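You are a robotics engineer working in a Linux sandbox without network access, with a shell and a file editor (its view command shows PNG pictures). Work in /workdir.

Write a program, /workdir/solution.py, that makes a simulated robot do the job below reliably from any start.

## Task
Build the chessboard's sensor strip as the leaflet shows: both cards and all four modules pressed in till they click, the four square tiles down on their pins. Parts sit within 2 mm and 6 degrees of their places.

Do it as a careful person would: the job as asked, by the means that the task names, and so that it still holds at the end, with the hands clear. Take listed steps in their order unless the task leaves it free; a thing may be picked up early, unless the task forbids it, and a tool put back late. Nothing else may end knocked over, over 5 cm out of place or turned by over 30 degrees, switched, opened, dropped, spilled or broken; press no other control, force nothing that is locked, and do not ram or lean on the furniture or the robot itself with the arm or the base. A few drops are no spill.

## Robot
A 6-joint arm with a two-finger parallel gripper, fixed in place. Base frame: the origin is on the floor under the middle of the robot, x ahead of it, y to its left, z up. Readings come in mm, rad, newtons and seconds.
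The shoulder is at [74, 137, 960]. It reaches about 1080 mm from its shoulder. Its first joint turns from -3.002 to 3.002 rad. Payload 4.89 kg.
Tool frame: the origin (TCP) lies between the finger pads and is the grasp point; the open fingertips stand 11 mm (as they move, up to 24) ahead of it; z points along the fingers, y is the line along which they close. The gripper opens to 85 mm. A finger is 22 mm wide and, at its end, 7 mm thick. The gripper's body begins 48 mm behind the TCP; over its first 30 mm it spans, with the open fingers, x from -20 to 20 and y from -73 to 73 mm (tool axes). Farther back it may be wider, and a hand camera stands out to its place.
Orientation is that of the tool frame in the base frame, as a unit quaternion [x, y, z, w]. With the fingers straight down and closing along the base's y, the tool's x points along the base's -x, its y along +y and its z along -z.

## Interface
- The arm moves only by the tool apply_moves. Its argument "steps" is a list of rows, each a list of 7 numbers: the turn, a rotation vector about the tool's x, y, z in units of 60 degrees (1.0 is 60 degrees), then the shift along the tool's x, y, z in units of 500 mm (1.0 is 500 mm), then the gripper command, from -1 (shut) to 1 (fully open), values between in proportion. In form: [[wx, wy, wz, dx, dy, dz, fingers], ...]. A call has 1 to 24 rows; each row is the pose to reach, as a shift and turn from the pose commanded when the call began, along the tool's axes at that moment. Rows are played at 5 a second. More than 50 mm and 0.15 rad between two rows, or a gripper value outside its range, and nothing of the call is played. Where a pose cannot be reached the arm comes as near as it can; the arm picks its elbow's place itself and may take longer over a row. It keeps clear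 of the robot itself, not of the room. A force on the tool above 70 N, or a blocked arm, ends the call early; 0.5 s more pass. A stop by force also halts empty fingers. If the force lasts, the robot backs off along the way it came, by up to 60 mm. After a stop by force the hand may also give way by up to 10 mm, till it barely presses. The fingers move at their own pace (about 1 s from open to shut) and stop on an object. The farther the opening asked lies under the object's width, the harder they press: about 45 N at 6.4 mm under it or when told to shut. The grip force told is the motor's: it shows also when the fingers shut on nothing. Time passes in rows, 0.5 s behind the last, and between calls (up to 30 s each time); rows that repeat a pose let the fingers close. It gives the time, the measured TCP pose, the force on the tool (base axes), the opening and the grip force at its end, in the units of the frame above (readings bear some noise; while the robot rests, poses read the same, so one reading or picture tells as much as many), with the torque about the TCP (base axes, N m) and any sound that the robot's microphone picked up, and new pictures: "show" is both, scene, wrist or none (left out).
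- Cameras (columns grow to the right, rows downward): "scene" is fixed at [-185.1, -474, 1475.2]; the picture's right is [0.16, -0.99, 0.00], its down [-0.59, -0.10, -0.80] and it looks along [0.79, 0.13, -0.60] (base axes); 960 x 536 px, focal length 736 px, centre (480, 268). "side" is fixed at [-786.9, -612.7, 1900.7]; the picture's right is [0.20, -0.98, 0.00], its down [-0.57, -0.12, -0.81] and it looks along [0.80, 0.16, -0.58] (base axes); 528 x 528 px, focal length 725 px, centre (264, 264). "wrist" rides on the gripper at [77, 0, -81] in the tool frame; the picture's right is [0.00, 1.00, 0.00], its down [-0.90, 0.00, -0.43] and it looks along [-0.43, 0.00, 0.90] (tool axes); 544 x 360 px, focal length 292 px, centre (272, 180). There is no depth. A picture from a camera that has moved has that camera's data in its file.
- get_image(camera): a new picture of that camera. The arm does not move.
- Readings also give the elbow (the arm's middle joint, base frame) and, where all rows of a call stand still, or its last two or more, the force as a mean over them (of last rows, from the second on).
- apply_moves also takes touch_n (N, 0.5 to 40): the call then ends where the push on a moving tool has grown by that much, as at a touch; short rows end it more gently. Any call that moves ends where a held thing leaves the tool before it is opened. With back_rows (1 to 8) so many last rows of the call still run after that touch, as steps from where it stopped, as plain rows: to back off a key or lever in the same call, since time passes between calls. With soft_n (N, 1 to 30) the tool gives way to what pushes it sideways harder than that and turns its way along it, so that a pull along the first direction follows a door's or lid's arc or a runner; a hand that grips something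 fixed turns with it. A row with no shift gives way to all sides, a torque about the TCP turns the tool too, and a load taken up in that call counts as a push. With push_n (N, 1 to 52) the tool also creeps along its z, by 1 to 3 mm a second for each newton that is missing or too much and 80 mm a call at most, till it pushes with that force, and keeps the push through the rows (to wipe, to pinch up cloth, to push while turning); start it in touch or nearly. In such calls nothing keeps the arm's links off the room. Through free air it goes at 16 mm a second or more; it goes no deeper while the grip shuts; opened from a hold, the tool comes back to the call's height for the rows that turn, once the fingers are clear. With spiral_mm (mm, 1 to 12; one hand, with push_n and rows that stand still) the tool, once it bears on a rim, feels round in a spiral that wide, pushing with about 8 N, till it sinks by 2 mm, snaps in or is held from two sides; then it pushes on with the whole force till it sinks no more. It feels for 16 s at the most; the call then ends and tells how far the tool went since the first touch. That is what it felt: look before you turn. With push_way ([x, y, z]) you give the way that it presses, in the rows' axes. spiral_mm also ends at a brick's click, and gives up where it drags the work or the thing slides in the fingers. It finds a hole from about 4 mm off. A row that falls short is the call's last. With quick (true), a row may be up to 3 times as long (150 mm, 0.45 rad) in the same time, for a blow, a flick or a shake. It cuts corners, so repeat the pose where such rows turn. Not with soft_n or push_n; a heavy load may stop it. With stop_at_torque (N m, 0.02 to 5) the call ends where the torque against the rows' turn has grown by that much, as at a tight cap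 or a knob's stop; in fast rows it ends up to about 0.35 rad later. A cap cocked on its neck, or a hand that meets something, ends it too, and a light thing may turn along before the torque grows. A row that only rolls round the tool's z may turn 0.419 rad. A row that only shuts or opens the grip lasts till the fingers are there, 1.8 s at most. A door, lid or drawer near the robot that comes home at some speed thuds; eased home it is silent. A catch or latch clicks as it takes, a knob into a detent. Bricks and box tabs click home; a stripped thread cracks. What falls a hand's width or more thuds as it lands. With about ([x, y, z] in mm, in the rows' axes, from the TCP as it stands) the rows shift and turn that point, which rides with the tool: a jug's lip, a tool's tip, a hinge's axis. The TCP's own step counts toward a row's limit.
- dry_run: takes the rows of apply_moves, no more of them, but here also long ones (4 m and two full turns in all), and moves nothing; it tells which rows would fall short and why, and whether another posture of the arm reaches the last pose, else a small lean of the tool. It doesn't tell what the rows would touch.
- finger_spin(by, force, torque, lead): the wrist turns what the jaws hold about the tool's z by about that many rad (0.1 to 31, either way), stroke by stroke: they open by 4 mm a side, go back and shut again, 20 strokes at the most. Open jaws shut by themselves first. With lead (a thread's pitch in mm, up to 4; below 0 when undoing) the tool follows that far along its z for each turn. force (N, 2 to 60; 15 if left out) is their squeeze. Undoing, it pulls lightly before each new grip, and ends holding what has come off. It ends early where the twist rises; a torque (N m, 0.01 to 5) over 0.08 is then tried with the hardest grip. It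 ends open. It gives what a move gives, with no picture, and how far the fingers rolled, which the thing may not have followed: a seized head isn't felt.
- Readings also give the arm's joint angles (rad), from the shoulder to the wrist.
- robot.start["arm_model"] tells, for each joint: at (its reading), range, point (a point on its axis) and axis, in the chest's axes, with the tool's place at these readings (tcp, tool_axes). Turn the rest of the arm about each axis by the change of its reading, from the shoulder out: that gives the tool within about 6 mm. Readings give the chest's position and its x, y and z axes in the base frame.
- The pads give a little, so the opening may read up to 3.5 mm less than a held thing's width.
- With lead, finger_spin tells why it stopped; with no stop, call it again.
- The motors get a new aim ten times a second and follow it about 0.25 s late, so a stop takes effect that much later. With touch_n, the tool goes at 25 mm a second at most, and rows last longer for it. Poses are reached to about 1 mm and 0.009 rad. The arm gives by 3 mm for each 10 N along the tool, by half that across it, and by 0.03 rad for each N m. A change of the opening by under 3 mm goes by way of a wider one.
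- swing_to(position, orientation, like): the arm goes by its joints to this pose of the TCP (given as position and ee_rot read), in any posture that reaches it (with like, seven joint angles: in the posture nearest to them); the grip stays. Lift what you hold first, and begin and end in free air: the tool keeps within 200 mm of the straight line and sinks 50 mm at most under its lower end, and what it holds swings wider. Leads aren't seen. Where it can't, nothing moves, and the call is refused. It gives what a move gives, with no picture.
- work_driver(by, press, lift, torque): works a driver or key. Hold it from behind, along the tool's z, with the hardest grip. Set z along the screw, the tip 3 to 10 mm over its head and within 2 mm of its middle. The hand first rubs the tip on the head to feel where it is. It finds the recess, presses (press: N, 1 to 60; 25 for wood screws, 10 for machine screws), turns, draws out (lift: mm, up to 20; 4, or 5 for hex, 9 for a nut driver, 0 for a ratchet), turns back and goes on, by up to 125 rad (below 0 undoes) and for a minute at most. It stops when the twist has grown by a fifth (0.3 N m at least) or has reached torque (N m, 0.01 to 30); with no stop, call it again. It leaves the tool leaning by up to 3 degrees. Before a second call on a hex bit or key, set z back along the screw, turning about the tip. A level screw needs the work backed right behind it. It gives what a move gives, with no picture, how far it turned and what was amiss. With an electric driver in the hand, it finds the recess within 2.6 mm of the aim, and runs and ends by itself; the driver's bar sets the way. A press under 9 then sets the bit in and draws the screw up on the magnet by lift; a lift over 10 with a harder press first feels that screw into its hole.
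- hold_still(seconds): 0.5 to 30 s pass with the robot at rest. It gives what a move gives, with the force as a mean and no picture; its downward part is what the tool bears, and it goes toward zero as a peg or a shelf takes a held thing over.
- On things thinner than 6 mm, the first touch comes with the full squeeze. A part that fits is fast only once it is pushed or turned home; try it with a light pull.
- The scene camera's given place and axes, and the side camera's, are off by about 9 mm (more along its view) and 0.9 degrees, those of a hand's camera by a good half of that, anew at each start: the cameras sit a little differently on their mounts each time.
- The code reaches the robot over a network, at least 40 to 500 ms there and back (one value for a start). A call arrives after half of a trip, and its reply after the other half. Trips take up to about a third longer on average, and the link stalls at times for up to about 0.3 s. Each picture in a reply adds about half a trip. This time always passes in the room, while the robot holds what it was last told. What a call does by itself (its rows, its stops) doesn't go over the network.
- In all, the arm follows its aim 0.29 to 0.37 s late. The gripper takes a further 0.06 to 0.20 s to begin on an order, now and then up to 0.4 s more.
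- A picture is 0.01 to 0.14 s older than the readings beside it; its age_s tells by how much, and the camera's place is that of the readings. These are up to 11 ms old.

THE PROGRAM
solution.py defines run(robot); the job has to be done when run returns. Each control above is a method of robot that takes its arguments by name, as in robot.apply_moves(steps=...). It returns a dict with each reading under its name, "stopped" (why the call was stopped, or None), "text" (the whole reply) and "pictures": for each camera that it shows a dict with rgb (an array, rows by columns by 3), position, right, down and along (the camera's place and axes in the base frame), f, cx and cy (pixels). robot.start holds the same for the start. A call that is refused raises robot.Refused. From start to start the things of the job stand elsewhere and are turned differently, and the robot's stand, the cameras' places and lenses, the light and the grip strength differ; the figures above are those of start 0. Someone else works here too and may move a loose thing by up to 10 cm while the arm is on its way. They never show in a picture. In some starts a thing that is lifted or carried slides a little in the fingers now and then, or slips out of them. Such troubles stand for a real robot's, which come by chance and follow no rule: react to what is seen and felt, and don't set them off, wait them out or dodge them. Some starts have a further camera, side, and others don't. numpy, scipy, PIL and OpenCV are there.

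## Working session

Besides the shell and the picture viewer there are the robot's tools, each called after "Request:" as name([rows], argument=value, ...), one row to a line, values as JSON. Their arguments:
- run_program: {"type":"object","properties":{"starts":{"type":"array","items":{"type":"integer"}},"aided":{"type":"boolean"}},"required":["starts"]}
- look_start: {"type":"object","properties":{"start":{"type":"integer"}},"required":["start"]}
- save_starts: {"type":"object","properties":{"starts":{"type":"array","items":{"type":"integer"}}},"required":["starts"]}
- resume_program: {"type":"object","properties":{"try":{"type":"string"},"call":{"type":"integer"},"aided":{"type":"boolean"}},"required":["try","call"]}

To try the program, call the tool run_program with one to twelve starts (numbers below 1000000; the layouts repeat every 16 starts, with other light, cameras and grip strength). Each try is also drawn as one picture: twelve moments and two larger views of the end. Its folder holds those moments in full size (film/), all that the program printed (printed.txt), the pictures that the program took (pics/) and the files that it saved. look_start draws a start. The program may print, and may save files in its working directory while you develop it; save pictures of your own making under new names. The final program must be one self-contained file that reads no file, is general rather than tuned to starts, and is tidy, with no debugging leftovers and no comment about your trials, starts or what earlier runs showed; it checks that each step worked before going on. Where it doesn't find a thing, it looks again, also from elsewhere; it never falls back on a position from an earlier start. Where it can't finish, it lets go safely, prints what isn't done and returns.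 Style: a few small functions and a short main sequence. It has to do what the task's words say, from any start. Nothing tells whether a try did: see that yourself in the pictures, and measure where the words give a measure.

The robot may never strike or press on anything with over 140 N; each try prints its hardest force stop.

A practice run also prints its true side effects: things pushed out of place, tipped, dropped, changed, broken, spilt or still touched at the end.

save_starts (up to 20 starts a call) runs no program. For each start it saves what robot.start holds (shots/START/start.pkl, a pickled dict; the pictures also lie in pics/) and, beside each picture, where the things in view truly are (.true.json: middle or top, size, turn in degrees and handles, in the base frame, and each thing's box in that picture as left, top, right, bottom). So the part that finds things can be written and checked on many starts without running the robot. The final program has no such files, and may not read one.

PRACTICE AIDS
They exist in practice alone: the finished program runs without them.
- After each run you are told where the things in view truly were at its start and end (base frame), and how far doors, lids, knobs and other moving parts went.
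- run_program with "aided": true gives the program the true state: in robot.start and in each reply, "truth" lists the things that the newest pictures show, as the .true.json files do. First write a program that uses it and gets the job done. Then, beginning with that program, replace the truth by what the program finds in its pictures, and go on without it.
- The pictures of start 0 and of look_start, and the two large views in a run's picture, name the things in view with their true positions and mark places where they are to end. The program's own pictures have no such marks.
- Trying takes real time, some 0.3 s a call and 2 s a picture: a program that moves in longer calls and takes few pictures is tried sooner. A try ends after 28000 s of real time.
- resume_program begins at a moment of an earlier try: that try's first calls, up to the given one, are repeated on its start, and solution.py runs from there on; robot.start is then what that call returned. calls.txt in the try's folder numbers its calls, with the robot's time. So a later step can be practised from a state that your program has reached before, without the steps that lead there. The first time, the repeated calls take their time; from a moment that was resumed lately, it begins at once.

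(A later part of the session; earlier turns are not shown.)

```bash
cd /workdir && cat dev/things.py dev/vision.py
```

```text
# ---------------------------------------------------------------- the kit
# A part's origin is the middle of its foot, z points up, x runs along its contact blade.
# The carrier's origin is the middle of its underside, x runs from the posts to the module sockets.

BLADE = 6.3
RIM, POST_TOP, PIN_TOP = 23.6, 39.3, 48.0
SOCKETS = ((-122.5, 0, 23.3), (-14.5, 0, 23.3), (92, 22, 22.3), (148, 22, 10.3), (90, -28, 13.3), (146, -28, 18.3))
BOARD_THICK = 14.0
RAILS = ((125, -95, 17), (215, -95, 9), (300, -95, 12), (300, -25, 21), (300, 40, 22), (300, 105, 22))
POSTS = [(-149.5 + 54 * k, y) for k in range(4) for y in (-19.5, 19.5)]


def carrier_shape():
    s = Shape(3.0)
    s.solid((-180, -50, 0), (180, 50, 14.2))
    for out, run in ((EX * 176, EY * 46), (EY * 46, EX * 176)):
        for side, (z, face) in itertools.product((out, -out), ((14.2, -EZ), (15.5, EZ))):
            s.line(side - run + z * EZ, side + run + z * EZ, face, unit(side), smooth=True, bright=unit(side))
    for x, y, half in SOCKETS:
        s.solid((x - half, y - 5.3, 14), (x + half, y + 5.3, RIM))
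        s.outline((x, y, RIM), (half + 0.1, 5.4, 0), bright=1)
        s.outline((x, y, RIM), (half - 3.15, 2.15, 0), bright=-1)
    for x, y in POSTS:
        s.solid((x - 6, y - 6, 14), (x + 6, y + 6, POST_TOP), True)
        s.solid((x - 2.5, y - 2.5, POST_TOP), (x + 2.5, y + 2.5, PIN_TOP), True)
    return s.done()


def board_shape():
    s = Shape(6.0)
    s.solid((-380, -155, -BOARD_THICK), (380, 155, 0))
    s.outline((0, 0, 0), (380, 155, 0))
    for (x, y, half), side in itertools.product(RAILS, (-5.7, 5.7)):
        s.solid((x - half, y + side - 2.7, 0), (x + half, y + side + 2.7, 7))
        s.outline((x, y + side, 7), (half, 2.7, 0), bright=1)
    return s.done()


def plug_shape(blade):
    s = Shape()
    s.box((-blade, -2, 0), (blade, 2, BLADE), "black", "any")
    return s


def card_shape():
    s = plug_shape(20)
    s.box((-40, -10, BLADE), (40, 10, 16.5), "black", top="red")
    s.outline((0, 0, 17.3), (5.3, 4.3, 0), bright=-1)
    for x in (-27, 27):
        s.solid((x - 3.5, -3.5, 16), (x + 3.5, 3.5, 19.3), True)
        s.ring(np.array([x, 0, 19.3]), 2.4, bright=-1)
    return s.done()


def processor_shape():
    s = plug_shape(19)
    s.box((-23, -9.9, BLADE), (23, 9.9, 16.2), "blue")
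    s.box((-8, -7, 16.2), (8, 7, 18.6), "any")
    for x in (-16, 16):
        s.outline((x, 0, 16.9), (3.2, 4.1, 0))
        s.repaint((x, 0, 16.2), (3.2, 4.1, 1), "any")
    return s.done()


def beeper_shape():
    s = plug_shape(7)
    s.drum(0, 0, 11.85, BLADE, 17.9, "black")
    s.ring(np.array([0, 0, 18.2]), 2, bright=1)
    return s.done()


def block_shape(ways, paint):
    s = plug_shape(2.5 * ways)
    s.box((-2.5 * ways - 1.85, -7.85, BLADE), (2.5 * ways + 1.85, 7.85, 20.9), paint)
    for x in spread(-2.5 * ways, 2.5 * ways, 5):
        s.ring(np.array([x, 0, 21]), 1.7)
        for side in (-1, 1):
            s.outline((x, side * 8, 11.7), (1.5, 0, 2), side * EY, bright=-1)
    s.repaint((0, 0, 21), (2.5 * ways, 1.7, 1), "any")
    s.repaint((0, 0, 11.7), (2.5 * ways, 9, 2), "any")
    return s.done()


def tile_shape(paint):
    s = Shape()
    s.box((-26.4, -26.4, 0.2), (26.4, 26.4, 9.8), paint, "any")
    for (y, radius), (z, face) in itertools.product(((-19.6, 2.8), (0, 3.3), (19.6, 2.8)), ((9.8, EZ), (0.2, -EZ))):
        s.ring(np.array([0, y, z]), radius, face, bright=-1)
    return s.done()


SIGHTS = np.array([(np.cos(a) * np.sqrt(1 - z * z), np.sin(a) * np.sqrt(1 - z * z), z)
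                   for z in spread(-1, 1, 2 / 24) for a in spread(-np.pi, np.pi, np.pi / 24)])


def sight_number(toward):
    """The nearest of SIGHTS for unit vectors."""
    level = np.clip((toward[:, 2] + 1) * 12, 0, 23).astype(int)
    return 48 * level + np.clip((np.arctan2(toward[:, 1], toward[:, 0]) / np.pi + 1) * 24, 0, 47).astype(int)


class Kind:
    """A sort of part: its shape, the body that the fingers hold, and the paints that give it away."""

    def __init__(self, name, shape, *paints):
        self.name, self.shape, self.paints = name, shape, [PAINTS.index(paint) for paint in paints]
        self.middle, self.half, self.round = max(shape.solids, key=lambda solid: solid[1].prod())
        self.flat = "tile" in name
        self.corners = np.vstack([middle + half * CORNERS for middle, half, _ in shape.solids])
        if self.round:
            self.corners = shape.at[::3]
        self.radius = np.linalg.norm(self.half[:2])
        self.crown = shape.at[np.abs(shape.at[:, 0]) < 11, 2].max()
        self.tabulate()

    def tabulate(self):
        """Thin out skin and edges, and note how much each point counts when seen from each direction."""
        shape, chance = self.shape, np.random.default_rng(0)
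        spots, edges = (chance.permutation(len(p))[:count] for p, count in ((shape.spots, 240), (shape.at, 180)))
        self.probes = np.vstack([shape.spots[spots], shape.at[edges], shape.at[edges] + shape.along[edges]]).astype(np.float32)
        self.spot_paints = shape.paints[spots]
        eyes = self.middle + 180 * SIGHTS[:, None]
        facing = np.sum(unit(eyes - shape.spots[spots]) * shape.normals[spots], -1)
        shown = np.maximum(facing, 0) * shape.areas[spots] * ~blocked(shape.solids, eyes, shape.spots[spots])
        lined = facing_edges(shape, eyes, edges)
        self.spot_weights, self.edge_weights = (np.float32(w / w.sum(1).mean()) for w in (shown, lined))


CARRIER, BOARD = carrier_shape(), board_shape()
CARD = Kind("sensor card", card_shape(), "red", "black")
DARK_TILE = Kind("dark square tile", tile_shape("brown"), "brown")
LIGHT_TILE = Kind("light square tile", tile_shape("cream"), "cream")
PROCESSOR = Kind("processor module", processor_shape(), "blue")
BEEPER = Kind("beeper", beeper_shape(), "black")
ORANGE = Kind("orange terminal block", block_shape(4, "orange"), "orange")
GREEN = Kind("green terminal block", block_shape(6, "green"), "green")
KINDS = (LIGHT_TILE, DARK_TILE, PROCESSOR, GREEN, ORANGE, CARD, BEEPER)

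# The leaflet's steps in their order: each part with its seat on the carrier.
PLUG_SEATS = [pose((x, y, RIM - BLADE)) for x, y, _ in SOCKETS]
TILE_SEATS = [pose((x, 0, POST_TOP)) for x, _ in POSTS[::2]]
STEPS = list(zip((CARD, CARD, DARK_TILE, DARK_TILE, LIGHT_TILE, LIGHT_TILE, PROCESSOR, BEEPER, ORANGE, GREEN),
                 PLUG_SEATS[:2] + TILE_SEATS[::2] + TILE_SEATS[1::2] + PLUG_SEATS[2:]))
# ---------------------------------------------------------------- fitting shapes to pictures

class View:
    """One picture with its camera; mount is the hand camera's offset from its given place."""

    def __init__(self, reply, name="wrist", mount=np.eye(4)):
        p = reply["pictures"][name]
        self.rgb, self.focal, self.middle = p["rgb"].astype(np.float32), p["f"], np.array([p["cx"], p["cy"]]) - 0.5
        self.given = pose(p["position"], Rotation.from_matrix(np.array([p["right"], p["down"], p["along"]]).T).as_matrix())
        self.camera = self.given @ mount
        self.tool = pose(reply["position"], Rotation.from_quat(reply["ee_rot"]).as_matrix())
        self.fingers = [(self.tool, solid) for solid in finger_solids(reply["opening"])]
        self.size = np.array(self.rgb.shape[1::-1])

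    def pixels(self, local):
        """Pixels of points in the camera's frame."""
        return self.middle + self.focal * local[..., :2] / np.maximum(local[..., 2:], 1)

    def project(self, points):
        return self.pixels(carry(inv(self.camera), points))

    def on_level(self, pixels, z):
        """Where the rays through these pixels meet the height z."""
        rays = np.c_[(np.atleast_2d(pixels) - self.middle) / self.focal, np.ones(len(np.atleast_2d(pixels)))]
        rays = rays @ self.camera[:3, :3].T
        return self.camera[:3, 3] + rays * ((z - self.camera[2, 3]) / np.minimum(rays[:, 2:], -0.05))

    def shows(self, points, hiders=(), border=4):
        """Which points lie in the picture, hidden neither by the fingers nor by the hiders."""
        at = self.project(points)
        seen = np.all((at > border) & (at < self.size - 1 - border), -1)
        for place, solid in self.fingers + list(hiders):
            back = inv(place)
            seen &= ~blocked([solid], carry(back, self.camera[:3, 3]), carry(back, points))
        return seen

    def colours(self, pixels):
        grid = pixels.reshape(len(pixels), -1, 2).astype(np.float32)
        taken = cv2.remap(self.rgb, grid[..., 0], grid[..., 1], cv2.INTER_CUBIC, borderMode=cv2.BORDER_REPLICATE)
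        return taken.reshape(*pixels.shape[:-1], 3)


def solids_at(shape, place):
    return [(place, solid) for solid in shape.solids]


def find_edges(view, shape, place, reach, hiders=()):
    """For each visible edge point: the point, the picture's edge within reach pixels, its normal and its strength."""
    seen = facing_edges(shape, carry(inv(place), view.camera[:3, 3]))
    seen[seen] = view.shows(carry(place, shape.at[seen]), hiders, reach + 3)
    points = shape.at[seen]
    if not len(points):
        return points, np.zeros((0, 2)), np.zeros((0, 2)), np.zeros(0)
    at = view.project(carry(place, points))
    along = unit(view.project(carry(place, points + 0.1 * shape.along[seen])) - at)
    normal = np.c_[-along[:, 1], along[:, 0]]
    lighter = np.sign(np.sum((view.project(carry(place, points + 0.1 * shape.bright[seen])) - at) * normal, 1))[:, None]
    steps = np.arange(-reach - 1.5, reach + 1.6, 0.5)
    across = at[:, None] + steps[:, None] * normal[:, None]
    profile = sum(view.colours(across + k * along[:, None]) for k in (-1, 0, 1)) / 3
    change, steps = profile[:, 3:] - profile[:, :-3], (steps[3:] + steps[:-3]) / 2
    size = np.where(lighter == 0, np.linalg.norm(change, axis=2), np.maximum(change.sum(2) * lighter, 0) / 1.73)
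    peaks = (size[:, 1:-1] >= size[:, :-2]) & (size[:, 1:-1] > size[:, 2:])
    rows = np.arange(len(at))
    best = 1 + np.argmax(peaks * np.sqrt(size[:, 1:-1]) * np.exp(-(steps[1:-1] / reach) ** 2), 1)
    before, top, after = (size[rows, best + k] for k in (-1, 0, 1))
    offset = steps[best] + 0.25 * np.clip((before - after) / (before - 2 * top + after - 1e-6), -1, 1)
    strength = peaks[rows, best - 1] * np.clip((top - 4) / (6 + 0.15 * profile[rows, best + 1].mean(1)), 0, 1)
    return points, at + offset[:, None] * normal, normal, strength


def adjust(views, shape, place_in, sigmas, reaches, hiders=()):
    """Fit numbers (0 give or take sigmas) so that the shape at place_in(view, numbers) meets the pictures' edges.

    Gives the numbers and, for each view, the share of the shape's edge points that found an edge."""
    sigmas = np.asarray(sigmas, float)
    x, shares = np.zeros(len(sigmas)), []
    for reach in reaches:
        found = [find_edges(v, shape, place_in(v, x * sigmas), reach, hiders) for v in views]
        strength = np.concatenate([f[3] for f in found])

        def misses(y):
            return [np.sum((v.project(carry(place_in(v, y * sigmas), points)) - at) * normal, 1)
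                    for v, (points, at, normal, _) in zip(views, found)]

        miss = np.concatenate(misses(x))
        slopes = np.stack([np.concatenate(misses(x + 1e-3 * e)) - miss for e in np.eye(len(x))], 1) / 1e-3
        change = np.zeros(len(x))
        for width in (reach, reach / 2, reach / 3, reach / 4):
            weight = strength / (1 + ((miss + slopes @ change) / width) ** 2) ** 2 / (0.5 * reach) ** 2
            change = np.linalg.solve((slopes.T * weight) @ slopes + np.eye(len(x)), -(slopes.T * weight) @ miss - x)
        x = x + change
        shares = [np.sum(f[3] * np.exp(-(m / 0.8) ** 2)) / max(len(m), 20) for f, m in zip(found, misses(x))]
    return x * sigmas, np.array(shares)


def refine(views, shape, place, shift=5.0, degrees=8.0, reaches=(3, 3, 2, 2, 1.5), hiders=()):
    """The pose near place that fits the edges best; shift and degrees say how far off it may be, per axis."""
    sigmas = np.r_[np.broadcast_to(shift, 3), np.radians(np.broadcast_to(degrees, 3))]
    six, shares = adjust(views, shape, lambda view, x: place @ nudge(x), sigmas, reaches, hiders)
    return place @ nudge(six), shares


def fit_widely(view, shape, place, shift):
    """Fit a level shape that may be this far off, trying ever other starting points; gives its pose and share."""
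    best = place, 0.0
    for offset in sorted(itertools.product((0, -shift, shift), repeat=3), key=np.linalg.norm):
        fit, shares = refine([view], shape, place @ pose(offset), 8, (1, 1, 2), (12, 8, 8, 5, 3, 2))
        best = max(best, (fit, shares[0]), key=lambda pair: pair[1])
        if best[1] > 0.75:
            break
    return best


def calibrate(views, shape, place):
    """The hand camera's offset and the carrier's level pose, from views taken with the hand turned differently."""
    def place_in(view, x):
        return view.camera @ inv(view.given @ nudge(x[6:])) @ place @ nudge(x[:6])

    own = [(view, *fit_widely(view, shape, place, 14)) for view in views]
    sigmas = np.array([15, 15, 15, 3e-4, 3e-4, 0.05, 6, 6, 10, 0.02, 0.02, 0.02])
    corners = np.array([(x, y, 15.0) for x in (-150, 150) for y in (-45, 45)])

    def apart(x):
        gaps = [share ** 3 * (carry(place_in(view, x * sigmas), corners) - carry(fit, corners)) for view, fit, share in own]
        return np.r_[np.ravel(gaps), 0.3 * x]

    first = least_squares(apart, np.zeros(12), loss="soft_l1").x * sigmas
    more, shares = adjust(views, shape, lambda view, x: place_in(view, first + x), sigmas, (3, 2, 2, 1.5))
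    return nudge((first + more)[6:]), place @ nudge((first + more)[:6]), shares
```

```bash
cd /workdir && cat dev/find.py dev/bench.py
```

```text
# ---------------------------------------------------------------- finding parts

# Typical shades as (log red over green, log blue over green, brightness), with the board's grey as white.
SHADES = {
    "board": ((0, 0, 0.95), (0, 0, 1.6)),
    "table": ((-0.2, 0.16, 1.1), (-0.19, 0.17, 0.7)),
    "deck": ((-0.55, -0.38, 0.95), (-0.45, -0.32, 0.6)),
    "red": ((0.9, -0.07, 1.1), (0.55, -0.05, 1.2), (0.65, -0.03, 0.6)),
    "blue": ((-0.25, 0.42, 1.0), (-0.16, 0.35, 0.5), (-0.08, 0.29, 1.1)),
    "green": ((-0.4, -0.42, 1.3), (-0.35, -0.34, 0.8), (-0.3, -0.26, 0.4)),
    "orange": ((0.58, -0.5, 1.45), (0.52, -0.36, 0.85), (0.44, -0.24, 0.45)),
    "brown": ((0.3, -0.23, 0.8), (0.25, -0.15, 0.45)),
    "cream": ((0.12, -0.26, 1.5), (0.12, -0.24, 0.9)),
    "black": ((0, 0.02, 0.25), (0, 0, 0.42), (0, 0, 0.66)),
}
DIRECTIONS = 8


def shade_gaps(logs, fingers):
    """For each name in SHADES, how far each pixel is from its nearest shade; brightness counts against the surroundings."""
    light = logs.max(2)
    coarse = np.uint8(np.clip(60 * np.where(fingers, np.median(light), light)[::4, ::4] + 180, 0, 255))
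    light = light - (cv2.resize(np.float32(cv2.medianBlur(coarse, 41)), light.shape[::-1]) - 180) / 60
    warm, cool = logs[..., 0] - logs[..., 1], logs[..., 2] - logs[..., 1]
    return {name: np.sqrt(np.min([(warm - r) ** 2 + (cool - b) ** 2 + (0.25 * (light - np.float32(np.log(level)))) ** 2
                                  for r, b, level in shades], 0)) for name, shades in SHADES.items()}


class Clues:
    """A view as maps from -1 to 1: how much each pixel looks like each paint, and like an edge of each direction."""

    def __init__(self, view, white, carrier):
        self.view = view
        logs = np.log(cv2.GaussianBlur(np.float32(view.rgb / white), (0, 0), 0.7) + 0.06)
        self.fingers, self.bright = self.mask(view.fingers), logs.min(2) > -0.1
        gaps = shade_gaps(logs, self.fingers)
        gaps["deck"][~self.mask([(carrier, CARRIER.solids[0])])] = 9
        self.shades = np.argmin(list(gaps.values()), 0)
        ground = np.min([gaps[name] for name in ("board", "table", "deck")], 0)
        coloured = np.min([gaps[paint] for paint in PAINTS[:6]], 0)
        maps = [np.clip((np.minimum(ground, coloured + 0.08) - gaps[paint]) / 0.1, -1, 1) for paint in PAINTS[:7]]
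        maps += [np.clip((ground - np.minimum(coloured, gaps["black"])) / 0.2, -0.3, 0.5)]
        dx, dy = (cv2.Sobel(logs, cv2.CV_32F, *order, scale=1 / 8) for order in ((1, 0), (0, 1)))
        angles = np.float32(np.arange(DIRECTIONS) * np.pi / DIRECTIONS)
        across = [np.linalg.norm(dy * np.cos(a) - dx * np.sin(a), axis=2) for a in angles]
        maps += [np.clip((across[k] - across[k - DIRECTIONS // 2] - 0.015) / 0.08, 0, 1) - 0.2 for k in range(DIRECTIONS)]
        self.maps = np.float32([cv2.GaussianBlur(m, (0, 0), 0.9) for m in maps])
        self.maps[:, self.fingers] = self.maps[:, [0, -1]] = self.maps[:, :, [0, -1]] = 0

    def shaded(self, *names):
        return np.isin(self.shades, [list(SHADES).index(name) for name in names])

    def mask(self, solids, grow=0.0):
        """The pixels that these placed solids cover."""
        covered = np.zeros(self.view.size[::-1], np.uint8)
        for place, (middle, half, _) in solids:
            corners = carry(inv(self.view.camera) @ place, middle + (half + grow) * CORNERS)
            if corners[:, 2].max() > 10:
                cv2.fillConvexPoly(covered, cv2.convexHull(np.int32(np.round(self.view.pixels(corners)))), 1)
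        return covered > 0

    def discount(self, solids):
        """What these solids cover is explained, and speaks for no further part."""
        covered = self.mask(solids, 0.5)
        self.maps[:, covered] = np.minimum(self.maps[:, covered], 0)

    def likeness(self, kind, poses):
        """How well the picture shows the part at each of these poses: about 1 for a match."""
        local = np.float32(inv(self.view.camera) @ poses)
        eye = -np.einsum("nji,nj->ni", local[:, :3, :3], local[:, :3, 3])
        sight = sight_number(unit(eye - kind.middle))
        points = (local[:, :3, :3].reshape(-1, 3) @ kind.probes.T).reshape(len(poses), 3, -1) + local[:, :3, 3:]
        scale = np.float32(self.view.focal) / np.maximum(points[:, 2], 1)
        x, y = points[:, 0] * scale, points[:, 1] * scale
        spots, edges = len(kind.spot_paints), kind.edge_weights.shape[1]
        run = [c[:, -edges:] - c[:, spots:-edges] for c in (y, x)]
        direction = np.int32(np.arctan2(*run) * np.float32(DIRECTIONS / np.pi) + np.float32(DIRECTIONS + 0.5)) % DIRECTIONS
        column, row = (np.int32(np.clip(c[:, :-edges] + np.float32(mid + 0.5), 0, size - 1))
                       for c, mid, size in zip((x, y), self.view.middle, self.view.size))
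        cell, page = row * int(self.view.size[0]) + column, self.maps[0].size
        skin = self.maps.take(cell[:, :spots] + np.int32(kind.spot_paints * page)) * kind.spot_weights[sight]
        lines = self.maps.take(cell[:, spots:] + (direction + len(PAINTS)) * page) * kind.edge_weights[sight]
        return 0.6 * skin.sum(1) + 1.2 * lines.sum(1)


class Part:
    """A part at a place."""

    def __init__(self, kind, place, score=0.0):
        self.kind, self.place, self.score, self.turn_known = kind, place, score, True
        self.middle, self.solids = carry(place, kind.middle), solids_at(kind.shape, place)


POSSIBLE, LIKELY, SURE = 0.8, 1.1, 1.55
CHANCE = np.random.default_rng(1)


def likeness(clues, kind, poses):
    return np.mean([c.likeness(kind, poses) for c in clues], 0)


def shaken(kind, poses, shifts, spins):
    """Poses shifted, and turned about the part's middle, in the base frame."""
    middles = placed(poses, kind.middle[None])[:, 0]
    out = poses.copy()
    out[:, :3, :3] = Rotation.from_rotvec(spins).as_matrix() @ poses[:, :3, :3]
    out[:, :3, 3] = middles + shifts - out[:, :3, :3] @ kind.middle
    return out


def distinct(kind, poses, scores, count, apart):
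    """The best poses, no two of them alike; a half turn about the part's z changes nothing."""
    middles, keep = placed(poses, kind.middle[None])[:, 0], []
    for k in np.argsort(-scores)[:20 * count]:
        twist = np.abs(np.sum(poses[keep, :3, 0] * poses[k, :3, 0], 1))
        lean = np.sum(poses[keep, :3, 2] * poses[k, :3, 2], 1)
        turned = np.arccos(np.clip(np.minimum(twist, np.abs(lean) if kind.flat else lean), -1, 1))
        if len(keep) < count and np.all(np.linalg.norm(middles[keep] - middles[k], axis=1) + 20 * turned > apart):
            keep.append(k)
    return poses[keep], scores[keep]


def climb(clues, kind, poses, vary, count=40):
    """Improve the best of many poses by ever smaller random changes; gives the few best that differ."""
    poses, scores = distinct(kind, poses, likeness(clues, kind, poses), count, 6)
    for scale in np.geomspace(1, 0.1, 14):
        brood = 700 // len(poses)
        tried = vary(np.repeat(poses, brood, 0), scale)
        marks = likeness(clues, kind, tried).reshape(-1, brood)
        better, best = marks.max(1) > scores, marks.argmax(1) + brood * np.arange(len(poses))
        poses[better], scores[better] = tried[best[better]], marks.max(1)[better]
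        poses, scores = distinct(kind, poses, scores, max(5, int(count * scale)), 4)
    return poses, scores


def dropped(kind, poses, supports):
    """The poses raised or lowered till the part touches what lies under it."""
    poses = poses.copy()
    poses[:, 2, 3] += rise_needed(supports, placed(poses, kind.corners)).max(1)
    return poses


def rise_needed(supports, points):
    """How far each point lies under the top of the highest support at its place."""
    top = np.full(points.shape[:-1], -1e3)
    low, high = points.reshape(-1, 3).min(0), points.reshape(-1, 3).max(0)
    for place, (middle, half, _) in supports:
        centre, span = carry(place, middle), np.abs(place[:3, :3]) @ half
        if np.all(centre[:2] - span[:2] < high[:2]) and np.all(centre[:2] + span[:2] > low[:2]):
            under = np.all(np.abs((points[..., :2] - centre[:2]) @ place[:2, :2]) < half[:2] - 0.5, -1)
            top[under] = np.maximum(top[under], centre[2] + span[2])
    return top - points[..., 2]


def search(clues, kind, middles, supports=None):
    """The likeliest ways for a part to lie with its middle near these points; without supports it may be at any height."""
    def lowered(poses):
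        return poses if supports is None else dropped(kind, poses, supports)

    def vary(poses, scale):
        n = len(poses)
        spins = CHANCE.normal(0, scale * min(0.35, 6 / kind.radius), (n, 3))
        spins[:, :2] *= CHANCE.random((n, 1)) < 0.5
        spins += poses[:, :3, 0] * CHANCE.normal(0, 0.3 * scale, (n, 1)) * (CHANCE.random((n, 1)) < 0.3)
        spins += poses[:, :3, 2] * CHANCE.normal(0, 1.2 * scale, (n, 1)) * (CHANCE.random((n, 1)) < 0.3 * kind.round)
        return lowered(shaken(kind, poses, CHANCE.normal(0, 3.5 * scale, (n, 3)), spins))

    count = len(middles)
    faces = np.array([np.eye(4)] * 4 + [turn(EX, 33), turn(EX, 90), turn(EX, 90), turn(EX, 180), turn(EY, 90)])
    poses = faces[CHANCE.integers(1 if kind.flat else len(faces), size=count)]
    poses[:, :3, 3] = middles - poses[:, :3, :3] @ kind.middle
    poses = shaken(kind, poses, 0, CHANCE.normal(0, 0.33, (count, 3)) * (CHANCE.random((count, 1)) < 0.5))
    poses = shaken(kind, poses, 0, CHANCE.uniform(0, 2 * np.pi, (count, 1)) * EZ)
    return list(climb(clues, kind, lowered(poses), vary)[0][:4])


def fitted(clues, kind, guess):
    """The part near a guess, with a score that tells how well the pictures bear it out."""
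    place, share = settle([c.view for c in clues], kind, guess)
    return Part(kind, place, likeness(clues, kind, place[None])[0] + share)


def locate(clues, kind, near, within, supports, heights=None):
    """The part as it lies near a point; where heights are given it may also be caught up at any of them."""
    middles = near + CHANCE.normal(0, within / 2, (4000, 3))
    guesses = search(clues, kind, middles, supports)
    if heights is not None:
        ray = clues[0].view.camera[:3, 3] - near
        guesses += search(clues, kind, middles + np.outer(CHANCE.uniform(*heights, len(middles)) - near[2], ray / ray[2]))
    found = [fitted(clues, kind, guess) for guess in guesses]
    for part in found:
        part.score -= 0.05 * np.clip(abs(rise_needed(supports, carry(part.place, kind.corners)).max()) - 1.5, 0, 4)
    return max(found, key=lambda part: part.score)


def settle(views, kind, guess):
    """Fit a part's edges; one that stands nearly level is taken as level."""
    spin = 0.01 if kind.round and guess[2, 2] > 0.95 else 4
    place, shares = refine(views, kind.shape, guess, 1.5, (4, 4, spin))
    if kind.flat and place[2, 2] < 0:
        place = place @ pose(2 * kind.middle) @ turn(EY, 180)
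    if angle(place[:3, 2], EZ) < (1.5 if kind.flat else 3):
        level = pose(place[:3, 3]) @ turn(EZ, bearing(place[:3, 0]))
        place, shares = refine(views, kind.shape, level, 1.5, (0.01, 0.01, spin), (2, 1.5))
    return place, shares.mean()


def blade_turn(views, place):
    """The turn of a standing beeper's blade, from the dark patch under its disc in low views, and the evidence."""
    floor = np.array([(x, y, 0.3) for x in spread(-14, 14, 0.4) for y in spread(-14, 14, 0.4)])
    blade, disc = (3.2 * EZ, np.array([6.4, 1.8, 3.5]), False), (BEEPER.middle, BEEPER.half + 0.5, True)
    turns, evidence = np.arange(0, 180, 2), np.zeros(90)
    for view in views:
        eye = carry(inv(place), view.camera[:3, 3])
        points = floor[~blocked([disc], eye, floor) & view.shows(carry(place, floor))]
        hidden = np.array([blocked([blade], carry(turn(EZ, -t), eye), carry(turn(EZ, -t), points), 0) for t in turns])
        under = hidden.any(0)
        if under.sum() > 50:
            hidden, blue = hidden[:, under], view.colours(view.project(carry(place, points[under])))[:, 2]
            blue = np.minimum(blue, np.percentile(blue, 75))
            evidence -= unit(hidden - hidden.mean(1, keepdims=True)) @ unit(blue - blue.mean()) * np.sqrt(under.sum() / 1000)
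    return turns[evidence.argmax()], evidence.max()


# ---------------------------------------------------------------- finding the carrier, the board and what stands round them

def rectangle(points):
    """The least rectangle round points: its level pose, x along the longer side, and its two lengths."""
    middle, sides, degrees = cv2.minAreaRect(np.float32(points[:, :2]))
    return pose((*middle, points[:, 2].mean())) @ turn(EZ, degrees + 90 * (sides[1] > sides[0])), sorted(sides)[::-1]


def patches(mask, closing=1, opening=1):
    """The connected patches of a mask, the largest first."""
    for step, size in ((cv2.MORPH_CLOSE, closing), (cv2.MORPH_OPEN, opening)):
        mask = cv2.morphologyEx(np.uint8(mask), step, np.ones((size, size), np.uint8))
    labels, count = ndimage.label(mask)
    return [labels == k + 1 for k in np.argsort(-np.bincount(labels.ravel(), minlength=count + 1)[1:])[:4]]


def spot_carrier(view):
    """The carrier's rough pose, either way round, from its green deck; the deck's known length gives the range."""
    logs = np.log(cv2.GaussianBlur(view.rgb, (0, 0), 1) + 8)
    eye = view.camera[:3, 3]
    for patch in patches(logs[..., 1] - logs[..., ::2].max(2) > 0.16, 5, 5):
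        deck, (length, width) = rectangle(view.on_level(np.argwhere(patch)[:, ::-1], eye[2] - 300))
        if patch.sum() > 2000 and 2.7 < length / width < 4.4:
            return pose(eye + (deck[:3, 3] - eye) * 352 / length - 15.5 * EZ, deck[:3, :3])
    return None


def top_view(clues, cells, test):
    """Which of these points most of the pictures that show them show as passing the test."""
    votes = np.zeros(cells.shape[:-1])
    for c in clues:
        at = np.float32(c.view.project(cells))
        votes += cv2.remap(np.float32(np.where(c.fingers, 0, 2 * test(c) - 1)), at[..., 0], at[..., 1], cv2.INTER_NEAREST)
    return votes > 0


def find_surroundings(clues, carrier):
    """The board's pose, the table's outline, and obstacles for the leaflet and the dishes."""
    cells = carry(carrier, np.stack(np.meshgrid(np.arange(-620, 620, 3.0), np.arange(-350, 330, 3.0), 0.0), -1)[:, :, 0])
    board, _ = rectangle(cells[patches(top_view(clues, cells, lambda c: c.shaded("board", "black")), 1, 13)[0]])
    board = max((board, board @ turn(EZ, 180)), key=lambda b: b[:3, 0] @ carrier[:3, 0])
    board = refine([c.view for c in clues], BOARD, board, (10, 10, 0.01), (0.01, 0.01, 2), (10, 8, 5, 3, 2))[0]
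    cells = cells - BOARD_THICK * EZ
    local = carry(inv(board), cells)
    beside = (np.abs(local[..., 0]) > 390) | (local[..., 1] > 170)
    table = np.any(patches(top_view(clues, cells, lambda c: c.shaded("table")), 1, 7), 0)
    tall = []
    for patch in patches(beside & top_view(clues, cells, lambda c: c.shaded("orange", "red", "brown")), 3, 9):
        if patch.sum() > 450 and local[patch][:, 0].mean() ** 2 > 400 ** 2:
            low, high = local[patch].min(0) - (12, 12, 0), local[patch].max(0) + (12, 12, 48)
            tall.append((board, ((low + high) / 2, (high - low) / 2, False)))
    paper = top_view(clues, cells, lambda c: c.bright & c.shaded("board", "cream"))
    for patch in patches(paper & (local[..., 1] > 170) & (np.abs(local[..., 0]) < 400), 9, 3)[:1]:
        foot = local[patch.argmax(0), np.arange(patch.shape[1])][patch.any(0)]
        slope, offset = least_squares(lambda line: np.polyval(line, foot[:, 0]) - foot[:, 1], (0, np.median(foot[:, 1])), loss="cauchy").x
        leaflet = pose((foot[:, 0].mean(), slope * foot[:, 0].mean() + offset, -BOARD_THICK)) @ turn(EZ, np.degrees(np.arctan(slope)))
        tall.append((board @ leaflet @ turn(EX, -27), (np.array([0, 18, 150]), np.array([225, 20, 150]), False)))
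    return board, cv2.convexHull(np.float32(cells[table][:, :2])), tall


def best_showing(clues, point, count=3):
    """The pictures that show a point and what lies round it, those that have it nearest their middle first."""
    around = point + 14 * CORNERS * (1, 1, 0)
    ranked = sorted(clues, key=lambda c: np.linalg.norm(c.view.project(point) - c.view.middle) + 1e3 * np.mean(~c.view.shows(around)))
    return ranked[:1] + [c for c in ranked[1:count] if c.view.shows(around).all()]


def standing_out(clues, kind, paint, height):
    """Yields points where a patch of paint as big as the part stands out from its surroundings, the clearest first."""
    heats = []
    for c in clues:
        scale = c.view.focal / (c.view.camera[2, 3] - height)
        small, big = (int(size * scale) | 1 for size in (1.3 * kind.half[:2].min(), 4 * kind.radius))
        odds = np.maximum(c.maps[paint], 0)
        heats.append(cv2.blur(odds, (small, small)) - cv2.blur(odds, (big, big)))
    for _ in range(60):
        best = np.argmax([heat.max() for heat in heats])
        if heats[best].max() < 0.1:
            return
        point = clues[best].view.on_level(np.unravel_index(heats[best].argmax(), heats[best].shape)[::-1], height)[0]
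        yield point
        for c, heat in zip(clues, heats):
            heat[c.mask([(pose(point), (0, np.array([17, 17, 12]), False))])] = 0
# ---------------------------------------------------------------- what is known of the work place

NARROW = 12.0


def look_from(hand, tools, costs, opening=None):
    """Go to the cheapest of these tool poses that the arm gets to and take a picture; gives that pose's number."""
    for k in [k for k in np.argsort(costs)[:12] if np.isfinite(costs[k])]:
        if hand.can_visit(tools[k]):
            hand.travel(tools[k], opening, show="wrist")
            return k
    return None


def look_at(hand, point, yaw, tilt, away, opening=None):
    """Take a picture of a point, as nearly as the arm allows from the side and tilt asked; gives whether it could."""
    changes = np.array(list(itertools.product(range(-180, 180, 15), range(-20, 51, 10))))
    tools = np.array([looking(point, yaw + a, tilt + b, away) for a, b in changes])
    return look_from(hand, tools, np.abs(changes) @ (0.04, 0.05) + 0.3 * hand.strain(tools), opening) is not None


def sight_carrier(hand, rough, mount, halves):
    """Look down on where the carrier roughly is, perhaps turned by one of halves (degrees); gives its pose or None."""
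    sides = bearing(rough[:3, 0]) + np.array([-90, 90])
    yaw = sides[hand.strain(np.array([looking(rough[:3, 3], side, -5, 400) for side in sides])).argmin()]
    if not look_at(hand, rough[:3, 3], yaw, -5, 400):
        return None
    view, guesses = View(hand.reply, mount=mount), [rough]
    spotted = spot_carrier(view)
    if spotted is not None:
        guesses += [spotted @ turn(EZ, half + 180 * (spotted[:3, 0] @ rough[:3, 0] < 0)) for half in halves]
    fits = [refine([view], CARRIER, guess, 6, (0.01, 0.01, 2), (5, 4, 3, 2, 1.5)) for guess in guesses]
    place, shares = max(fits, key=lambda fit: fit[1][0])
    return place if shares[0] > 0.4 else None


def first_guesses(hand):
    """Yields rough poses of the carrier: from the fixed cameras, then from the hand's camera all round the robot."""
    for name in ("scene", "side"):
        if name in hand.robot.start["pictures"]:
            yield spot_carrier(View(hand.robot.start, name))
    for degrees in (-45, -20, -70, 10, 40, 70) * 2:
        if look_at(hand, carry(pose(hand.shoulder) @ turn(EZ, degrees), np.array([620, 0, -200])), degrees + 180, -5, 480):
            yield spot_carrier(View(hand.reply))


def measure_carrier(hand):
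    """The hand camera's true mount, the carrier's pose, and the board's grey as that camera shows it."""
    for rough in first_guesses(hand):
        in_reach = rough is not None and abs(rough[2, 3] - hand.shoulder[2]) < 330
        rough = sight_carrier(hand, rough, np.eye(4), (0, 180)) if in_reach else None
        if rough is None:
            continue
        hand.ceiling, views = rough[2, 3] + PIN_TOP + 20, []
        for x, yaw, tilt in ((-90, 180, 0), (-60, 270, 22), (60, 270, -22), (90, 0, 0)):
            if look_at(hand, carry(rough, np.array([x, 0, 20])), bearing(rough[:3, 0]) + yaw, tilt, 195, OPEN):
                views.append(View(hand.reply))
        mount, carrier, shares = calibrate(views, CARRIER, rough) if len(views) > 2 else (None, None, [0])
        if min(shares) > 0.55:
            board = carry(carrier, np.array([(x, y, 0) for x in range(-200, 200, 5) for y in (-100, -85, 85)]))
            greys = [v.colours(v.project(board[v.shows(board)])) for v in views]
            return mount, carrier, np.median(np.vstack(greys), 0)
    raise Trouble("the carrier was not found")


class Bench:
    """The carrier, what stands round it, the parts that lie loose and the steps that are done."""

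    def __init__(self, hand):
        self.hand, self.board, self.surveys, self.handled = hand, None, 0, False
        self.loose, self.done, self.phantoms, self.bad_grips = [], [], [], []
        self.mount, self.carrier, self.white = measure_carrier(hand)
        self.survey()

    def clues(self):
        """The newest picture; what is built already is explained."""
        clues = Clues(View(self.hand.reply, mount=self.mount), self.white, self.carrier)
        clues.discount(self.built())
        return clues

    def built(self):
        return [solid for kind, seat in self.done for solid in solids_at(kind.shape, self.carrier @ seat)]

    def plugs(self):
        return [(kind, seat) for kind, seat in self.done if not kind.flat]

    def supports(self):
        table = (self.board, ((-BOARD_THICK - 30) * EZ, np.array([900, 900, 30]), False))
        return [table] + solids_at(BOARD, self.board) + solids_at(CARRIER, self.carrier) + self.built()

    def obstacles(self, but=None):
        return self.supports() + self.hand.tall + [solid for part in self.loose if part is not but for solid in part.solids]

    def survey(self):
        """Look over the whole table, each time from other places, and note where the loose parts lie."""
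        middle = self.carrier @ pose((0, -40, 0)) if self.board is None else self.board
        shift, clues = CHANCE.uniform(-40, 40, 2) * (self.surveys > 0), []
        for x, y in ((330, 100), (330, -90), (110, -90), (110, 100), (-110, 100), (-110, -90), (-330, -90), (-330, 100)):
            if look_at(self.hand, carry(middle, np.r_[shift * (1, 0.5) + (x, y), 0]), bearing(middle[:3, 0]) - 90, -15, 335, NARROW):
                clues.append(self.clues())
        if self.board is None:
            self.board, self.table, self.hand.tall = find_surroundings(clues, self.carrier)
        self.surveys += 1
        for c in clues:
            c.discount(self.hand.tall)
        known, self.loose = self.loose, []
        for part in known:
            seeing = best_showing(clues, part.middle)
            if likeness(seeing, part.kind, part.place[None])[0] > 0.7:
                self.note(part, clues)
        for kind in KINDS:
            had = [k for k, _ in self.done] + [part.kind for part in self.loose]
            for _ in range([k for k, _ in STEPS].count(kind) - had.count(kind)):
                self.note(self.seek(kind, clues), clues)

    def note(self, part, clues):
        if part:
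            self.loose.append(part)
            for c in clues:
                c.discount(part.solids)

    def over_carrier(self, point, margin=0):
        return bool(np.all(np.abs(carry(inv(self.carrier), point)[:2]) < np.add((180, 50), margin)))

    def locate(self, clues, kind, near, within):
        heights = self.carrier[2, 3] + np.array([15, 60]) if self.handled and self.over_carrier(near, 25) else None
        return locate(clues, kind, near, within, self.supports(), heights)

    def seek(self, kind, clues):
        """The likeliest part of a kind in the pictures, if any; the deck's print and earlier mistakes count against one."""
        spots = [list(filter(self.on_table, standing_out(clues, kind, paint, self.board[2, 3] + 7))) for paint in kind.paints]
        tried = []
        for over, points in itertools.product((False, True), spots):
            for near in [point for point in points if self.over_carrier(point) == over][:6]:
                part = self.locate(best_showing(clues, near), kind, near, 0.7 * kind.radius + 5)
                mistakes = sum(p.kind is kind and np.linalg.norm(p.middle - part.middle) < 20 for p in self.phantoms)
                part.score -= 0.2 * self.over_carrier(part.middle) + 0.3 * mistakes
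                if part.score > SURE:
                    return part
                tried.append(part)
        return max((part for part in tried if part.score > POSSIBLE), key=lambda part: part.score, default=None)

    def on_table(self, point):
        return cv2.pointPolygonTest(self.table, (float(point[0]), float(point[1])), False) >= 0

    def close_views(self, part, count, tilt, away, below=0.0):
        """Pictures of a part from different sides, past whatever could hide it."""
        obstacles = self.obstacles(but=part)
        yaws, tilts, aways = np.array(list(itertools.product(range(0, 360, 15), range(-50, 51, 4), away + np.array([0, 40, 90])))).T
        tools = np.array([looking(part.middle, *choice, below) for choice in zip(yaws, tilts, aways)])
        sight = part.middle + (placed(tools, CAMERA_AT[None]) - part.middle) * np.linspace(0.15, 0.6, 12)[:, None]
        costs = np.abs(tilts - tilt) / 12 + (aways - away) / 30 + 0.5 * self.hand.strain(tools, obstacles)
        costs += np.where(clearance(tools, OPEN, obstacles) > 6, CHANCE.uniform(0, 0.2, len(tools)), np.inf)
        costs += 5 * (distance(obstacles, sight).min(1) < 5)
        clues = []
        for _ in range(count):
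            k = look_from(self.hand, tools, costs, OPEN)
            if k is not None:
                clues.append(self.clues())
                costs += 3 * np.cos(np.radians(yaws - yaws[k])) ** 4
        return clues

    def examine(self, rough):
        """Look closely at a loose part; gives it as it lies now, with the pictures taken."""
        kind, clues = rough.kind, self.close_views(rough, 2, 14, 170)
        if not clues:
            raise Trouble("the hand's camera cannot be brought to it")
        others = [solid for other in self.loose if other is not rough for solid in other.solids]
        for c in clues:
            c.discount(others)
        found = [fitted(clues, kind, rough.place)] + [self.locate(clues, kind, rough.middle, within) for within in (7, 16)]
        part = max(found, key=lambda p: p.score)
        if part.score < LIKELY or min(c.likeness(kind, part.place[None])[0] for c in clues) < 0.35:
            self.loose.remove(rough)
            self.phantoms.append(rough)
            raise Trouble("it is not where it was seen")
        self.loose[self.loose.index(rough)] = part
        if kind.round and part.place[2, 2] > 0.99 and self.over_carrier(part.middle):
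            part.turn_known = False
        elif kind.round and part.place[2, 2] > 0.99:
            degrees, evidence = blade_turn([c.view for c in self.close_views(part, 3, 38, 140, 12)], part.place)
            part.place, part.turn_known = part.place @ turn(EZ, degrees), bool(evidence > 0.6)
        return part, [c.view for c in clues]

    def track_carrier(self, hiders):
        """Bring the carrier's pose up to date from the newest picture; gives whether that shows it."""
        view = View(self.hand.reply, mount=self.mount)
        fit, shares = refine([view], CARRIER, self.carrier, (3, 3, 0.01), (0.01, 0.01, 0.7), (6, 4, 3, 2, 1.5), hiders + self.built())
        if shares[0] > 0.45:
            self.carrier = fit
        return shares[0] > 0.45

    def refind_carrier(self):
        """The carrier lies loose on the board, so it may have been pushed."""
        found = sight_carrier(self.hand, self.carrier, self.mount, (0,))
        if found is None:
            raise Trouble("the carrier is not where it was")
        self.carrier = raised(found, self.carrier[2, 3] - found[2, 3])
        self.track_carrier([])

    def inspect(self):
        """Look over the finished strip, whose cards lie under the tiles; gives the steps that have to be done again."""
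        steps, marks = self.done, np.zeros(len(self.done))
        for x in (-70, 120):
            look_at(self.hand, carry(self.carrier, np.array([x, 0, 30])), bearing(self.carrier[:3, 0]) - 90, 5, 200, OPEN)
            self.track_carrier([])
            clues = Clues(View(self.hand.reply, mount=self.mount), self.white, self.carrier)
            marks = np.maximum(marks, [kind is CARD or clues.likeness(kind, (self.carrier @ seat)[None])[0] for kind, seat in steps])
        self.done = [step for step, mark in zip(steps, marks) if mark > 0.35]
        return [step for step, mark in zip(steps, marks) if mark <= 0.35]
```

```bash
cd /workdir && cat dev/plan.py
```

```text
# ---------------------------------------------------------------- choosing a grip

BACK_OFF = 35.0


class Plan:
    """A grip (the tool's pose in the part's frame), the finger openings, and the goal: a seat or a resting place."""

    def __init__(self, grip, width, opening, goal, final):
        self.grip, self.width, self.opening, self.goal, self.final = grip, width, opening, goal, final


def grips(kind, spin):
    """The grips that close along the part's y turned by spin degrees: poses, a cost for a poor hold, the width."""
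    length, half_width = kind.half[1::-1] if spin == 90 else kind.half[:2]
    frame, tip = pose(kind.middle) @ turn(EZ, spin), tip_ahead(2 * half_width)
    length = 2 if kind.round else length
    face = carry(frame, np.array([(x, 0, z) for x in spread(-length, length, 2) for z in spread(-kind.half[2], kind.half[2], 1)]))
    choices = np.array(list(itertools.product([a for a in range(-24, 25, 8) if a == 0 or abs(a) < length - 8], np.arange(-1.5, 8, 1.25))))
    pitches = np.array([frame @ turn(EY, pitch) @ down(yaw) for pitch in range(-176, 180, 8) for yaw in (0, 180)])
    poses = (pitches[:, None] @ np.array([pose((0, 0, deep - tip)) for _, deep in choices])).copy()
    poses[..., :3, 3] += choices[:, :1] * frame[:3, 0]
    poses, choices = poses.reshape(-1, 4, 4), np.tile(choices, (len(pitches), 1))
    local = (face - poses[:, None, :3, 3]) @ poses[:, :3, :3]
    hold = np.sum((np.abs(local[..., 0]) < 11) & (local[..., 2] < tip), 1) / min(len(face), 11 * 2 * kind.half[2])
    costs = 4 * np.clip(1 - hold, 0, 1) ** 2 + (choices[:, 0] / 16) ** 2 - 0.04 * choices[:, 1]
    return poses[hold > 0.25], costs[hold > 0.25], 2 * half_width


def lean(tools):
    return angle(tools[..., :3, 2], -EZ)


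def effort(hand, tools, obstacles):
    """A cost for the arm's posture at each tool pose and on the way up from it."""
    costs = np.maximum(hand.strain(tools, obstacles), hand.strain(raised(tools, 50))) + (lean(tools) / 40) ** 2
    return np.where(lean(tools) < 66, costs, np.inf)


def crowding(tools, width, opening, obstacles):
    """A cost for the lack of room at each tool pose: in along the open fingers, straight up with them shut."""
    room = np.full(len(tools), 9.0)
    checks = [(tools, width)] + [(backed(tools, by), opening) for by in (0, 12, BACK_OFF)]
    for poses, gape in checks + [(raised(tools, by), width) for by in (12, 30)]:
        if np.any(room > 0.6):
            room[room > 0.6] = np.minimum(room[room > 0.6], clearance(poses[room > 0.6], gape, obstacles))
    return np.where(room > 0.6, 2.5 * np.clip(1 - room / 3, 0, 1) ** 2, np.inf)


def resting_places(bench, part, attitudes):
    """Poses on the emptiest places of the board in which the part, with one of these attitudes, can be left."""
    kind = part.kind
    spots = carry(bench.board, np.array([(x, y, 0) for x in range(-240, 321, 20) for y in range(-120, 101, 20)]))
    room = distance(bench.obstacles(but=part)[2:], spots + 5 * EZ)
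    costs = np.where(room > kind.radius + 8, -np.minimum(room, kind.radius + 45), np.inf) + CHANCE.uniform(0, 4, len(spots))
    costs += np.abs(np.linalg.norm(spots - bench.hand.shoulder, axis=1) - 640) / 12 + np.linalg.norm(spots - part.middle, axis=1) / 50
    places = []
    for _ in range(3):
        spot = spots[costs.argmin()]
        costs += 100 * (np.linalg.norm(spots - spot, axis=1) < 70)
        for attitude in attitudes:
            lying = pose(axes=attitude[:3, :3]) @ pose(-kind.middle)
            lying = raised(lying, -carry(lying, kind.corners)[:, 2].min())
            places += [pose(spot) @ turn(EZ, yaw) @ lying for yaw in range(0, 360, 30)]
    return np.array(places)


def plans_for(hand, part, option, goals, most_lean, obstacles):
    """Yields (cost, grip, goal) for the best few grips of one option that are possible at both ends."""
    poses, costs, width, opening = option
    leaning = lean(goals[:, None] @ poses)
    costs = np.where(leaning < most_lean, costs + effort(hand, part.place @ poses, obstacles) + (leaning / 30) ** 2, np.inf)
    order, best = np.argsort(costs.min(0)), np.inf
    for batch in (order[first:first + 60] for first in range(0, len(order), 60)):
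        if costs[:, batch[0]].min() >= best - 1:
            return
        totals = costs[:, batch] + crowding(part.place @ poses[batch], width, opening, obstacles)
        g, k = np.nonzero(np.isfinite(totals))
        if len(g):
            totals = totals[g, k] + effort(hand, goals[g] @ poses[batch[k]], obstacles)
            for picks in np.array_split(np.argsort(totals)[:120], 4):
                if len(picks):
                    marks = totals[picks] + crowding(goals[g[picks]] @ poses[batch[k[picks]]], width, opening, obstacles)
                    best, n = min(best, marks.min()), picks[marks.argmin()]
                    yield marks.min(), poses[batch[k[n]]], goals[g[n]]


def goal_stages(bench, part, seat):
    """Yields the sorts of goal, the most useful first: its seat, standing on the board, on its side, and just elsewhere."""
    if seat is not None and part.turn_known:
        yield np.array([seat, seat @ turn(EZ, 180)]), True
    yield resting_places(bench, part, [np.eye(4)]), False
    if part.place[2, 2] < -0.3:
        yield resting_places(bench, part, [turn(EX, -90), turn(EX, 90)]), False
    yield resting_places(bench, part, [part.place]), False


def choose_plan(hand, bench, part, seat, daring):
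    """The easiest way to the most useful goal, if there is any; with daring, other grips than the first choice get a turn."""
    kind, obstacles, options = part.kind, bench.obstacles(but=part), []
    for spin in range(0, 180, 30 if kind.round else 90):
        poses, costs, width = grips(kind, spin)
        closing = (part.place @ poses[0])[:3, 1]
        costs += 2.5 * sum(gap(bad, part.place)[0] < 45 and abs(bad[:3, 1] @ closing) > 0.95 for bad in bench.bad_grips)
        for margin in {min(OPEN - width, m) for m in (15, 7)}:
            extra = 6 / margin + 0.6 * (spin == 90 and not kind.round) + CHANCE.uniform(0, 0.5 * daring)
            options.append((poses, costs + extra, width, width + margin))
    for goals, final in goal_stages(bench, part, seat):
        plans = [(cost, Plan(grip, *option[2:], goal, final)) for option in options
                 for cost, grip, goal in plans_for(hand, part, option, goals, 38 if final else 60, obstacles)]
        for cost, plan in sorted(plans, key=lambda pair: pair[0])[:15]:
            if cost < (7 + 0.5 * daring if final else 20) and hand.can_visit(part.place @ plan.grip, plan.goal @ plan.grip):
                return plan
    return None
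```

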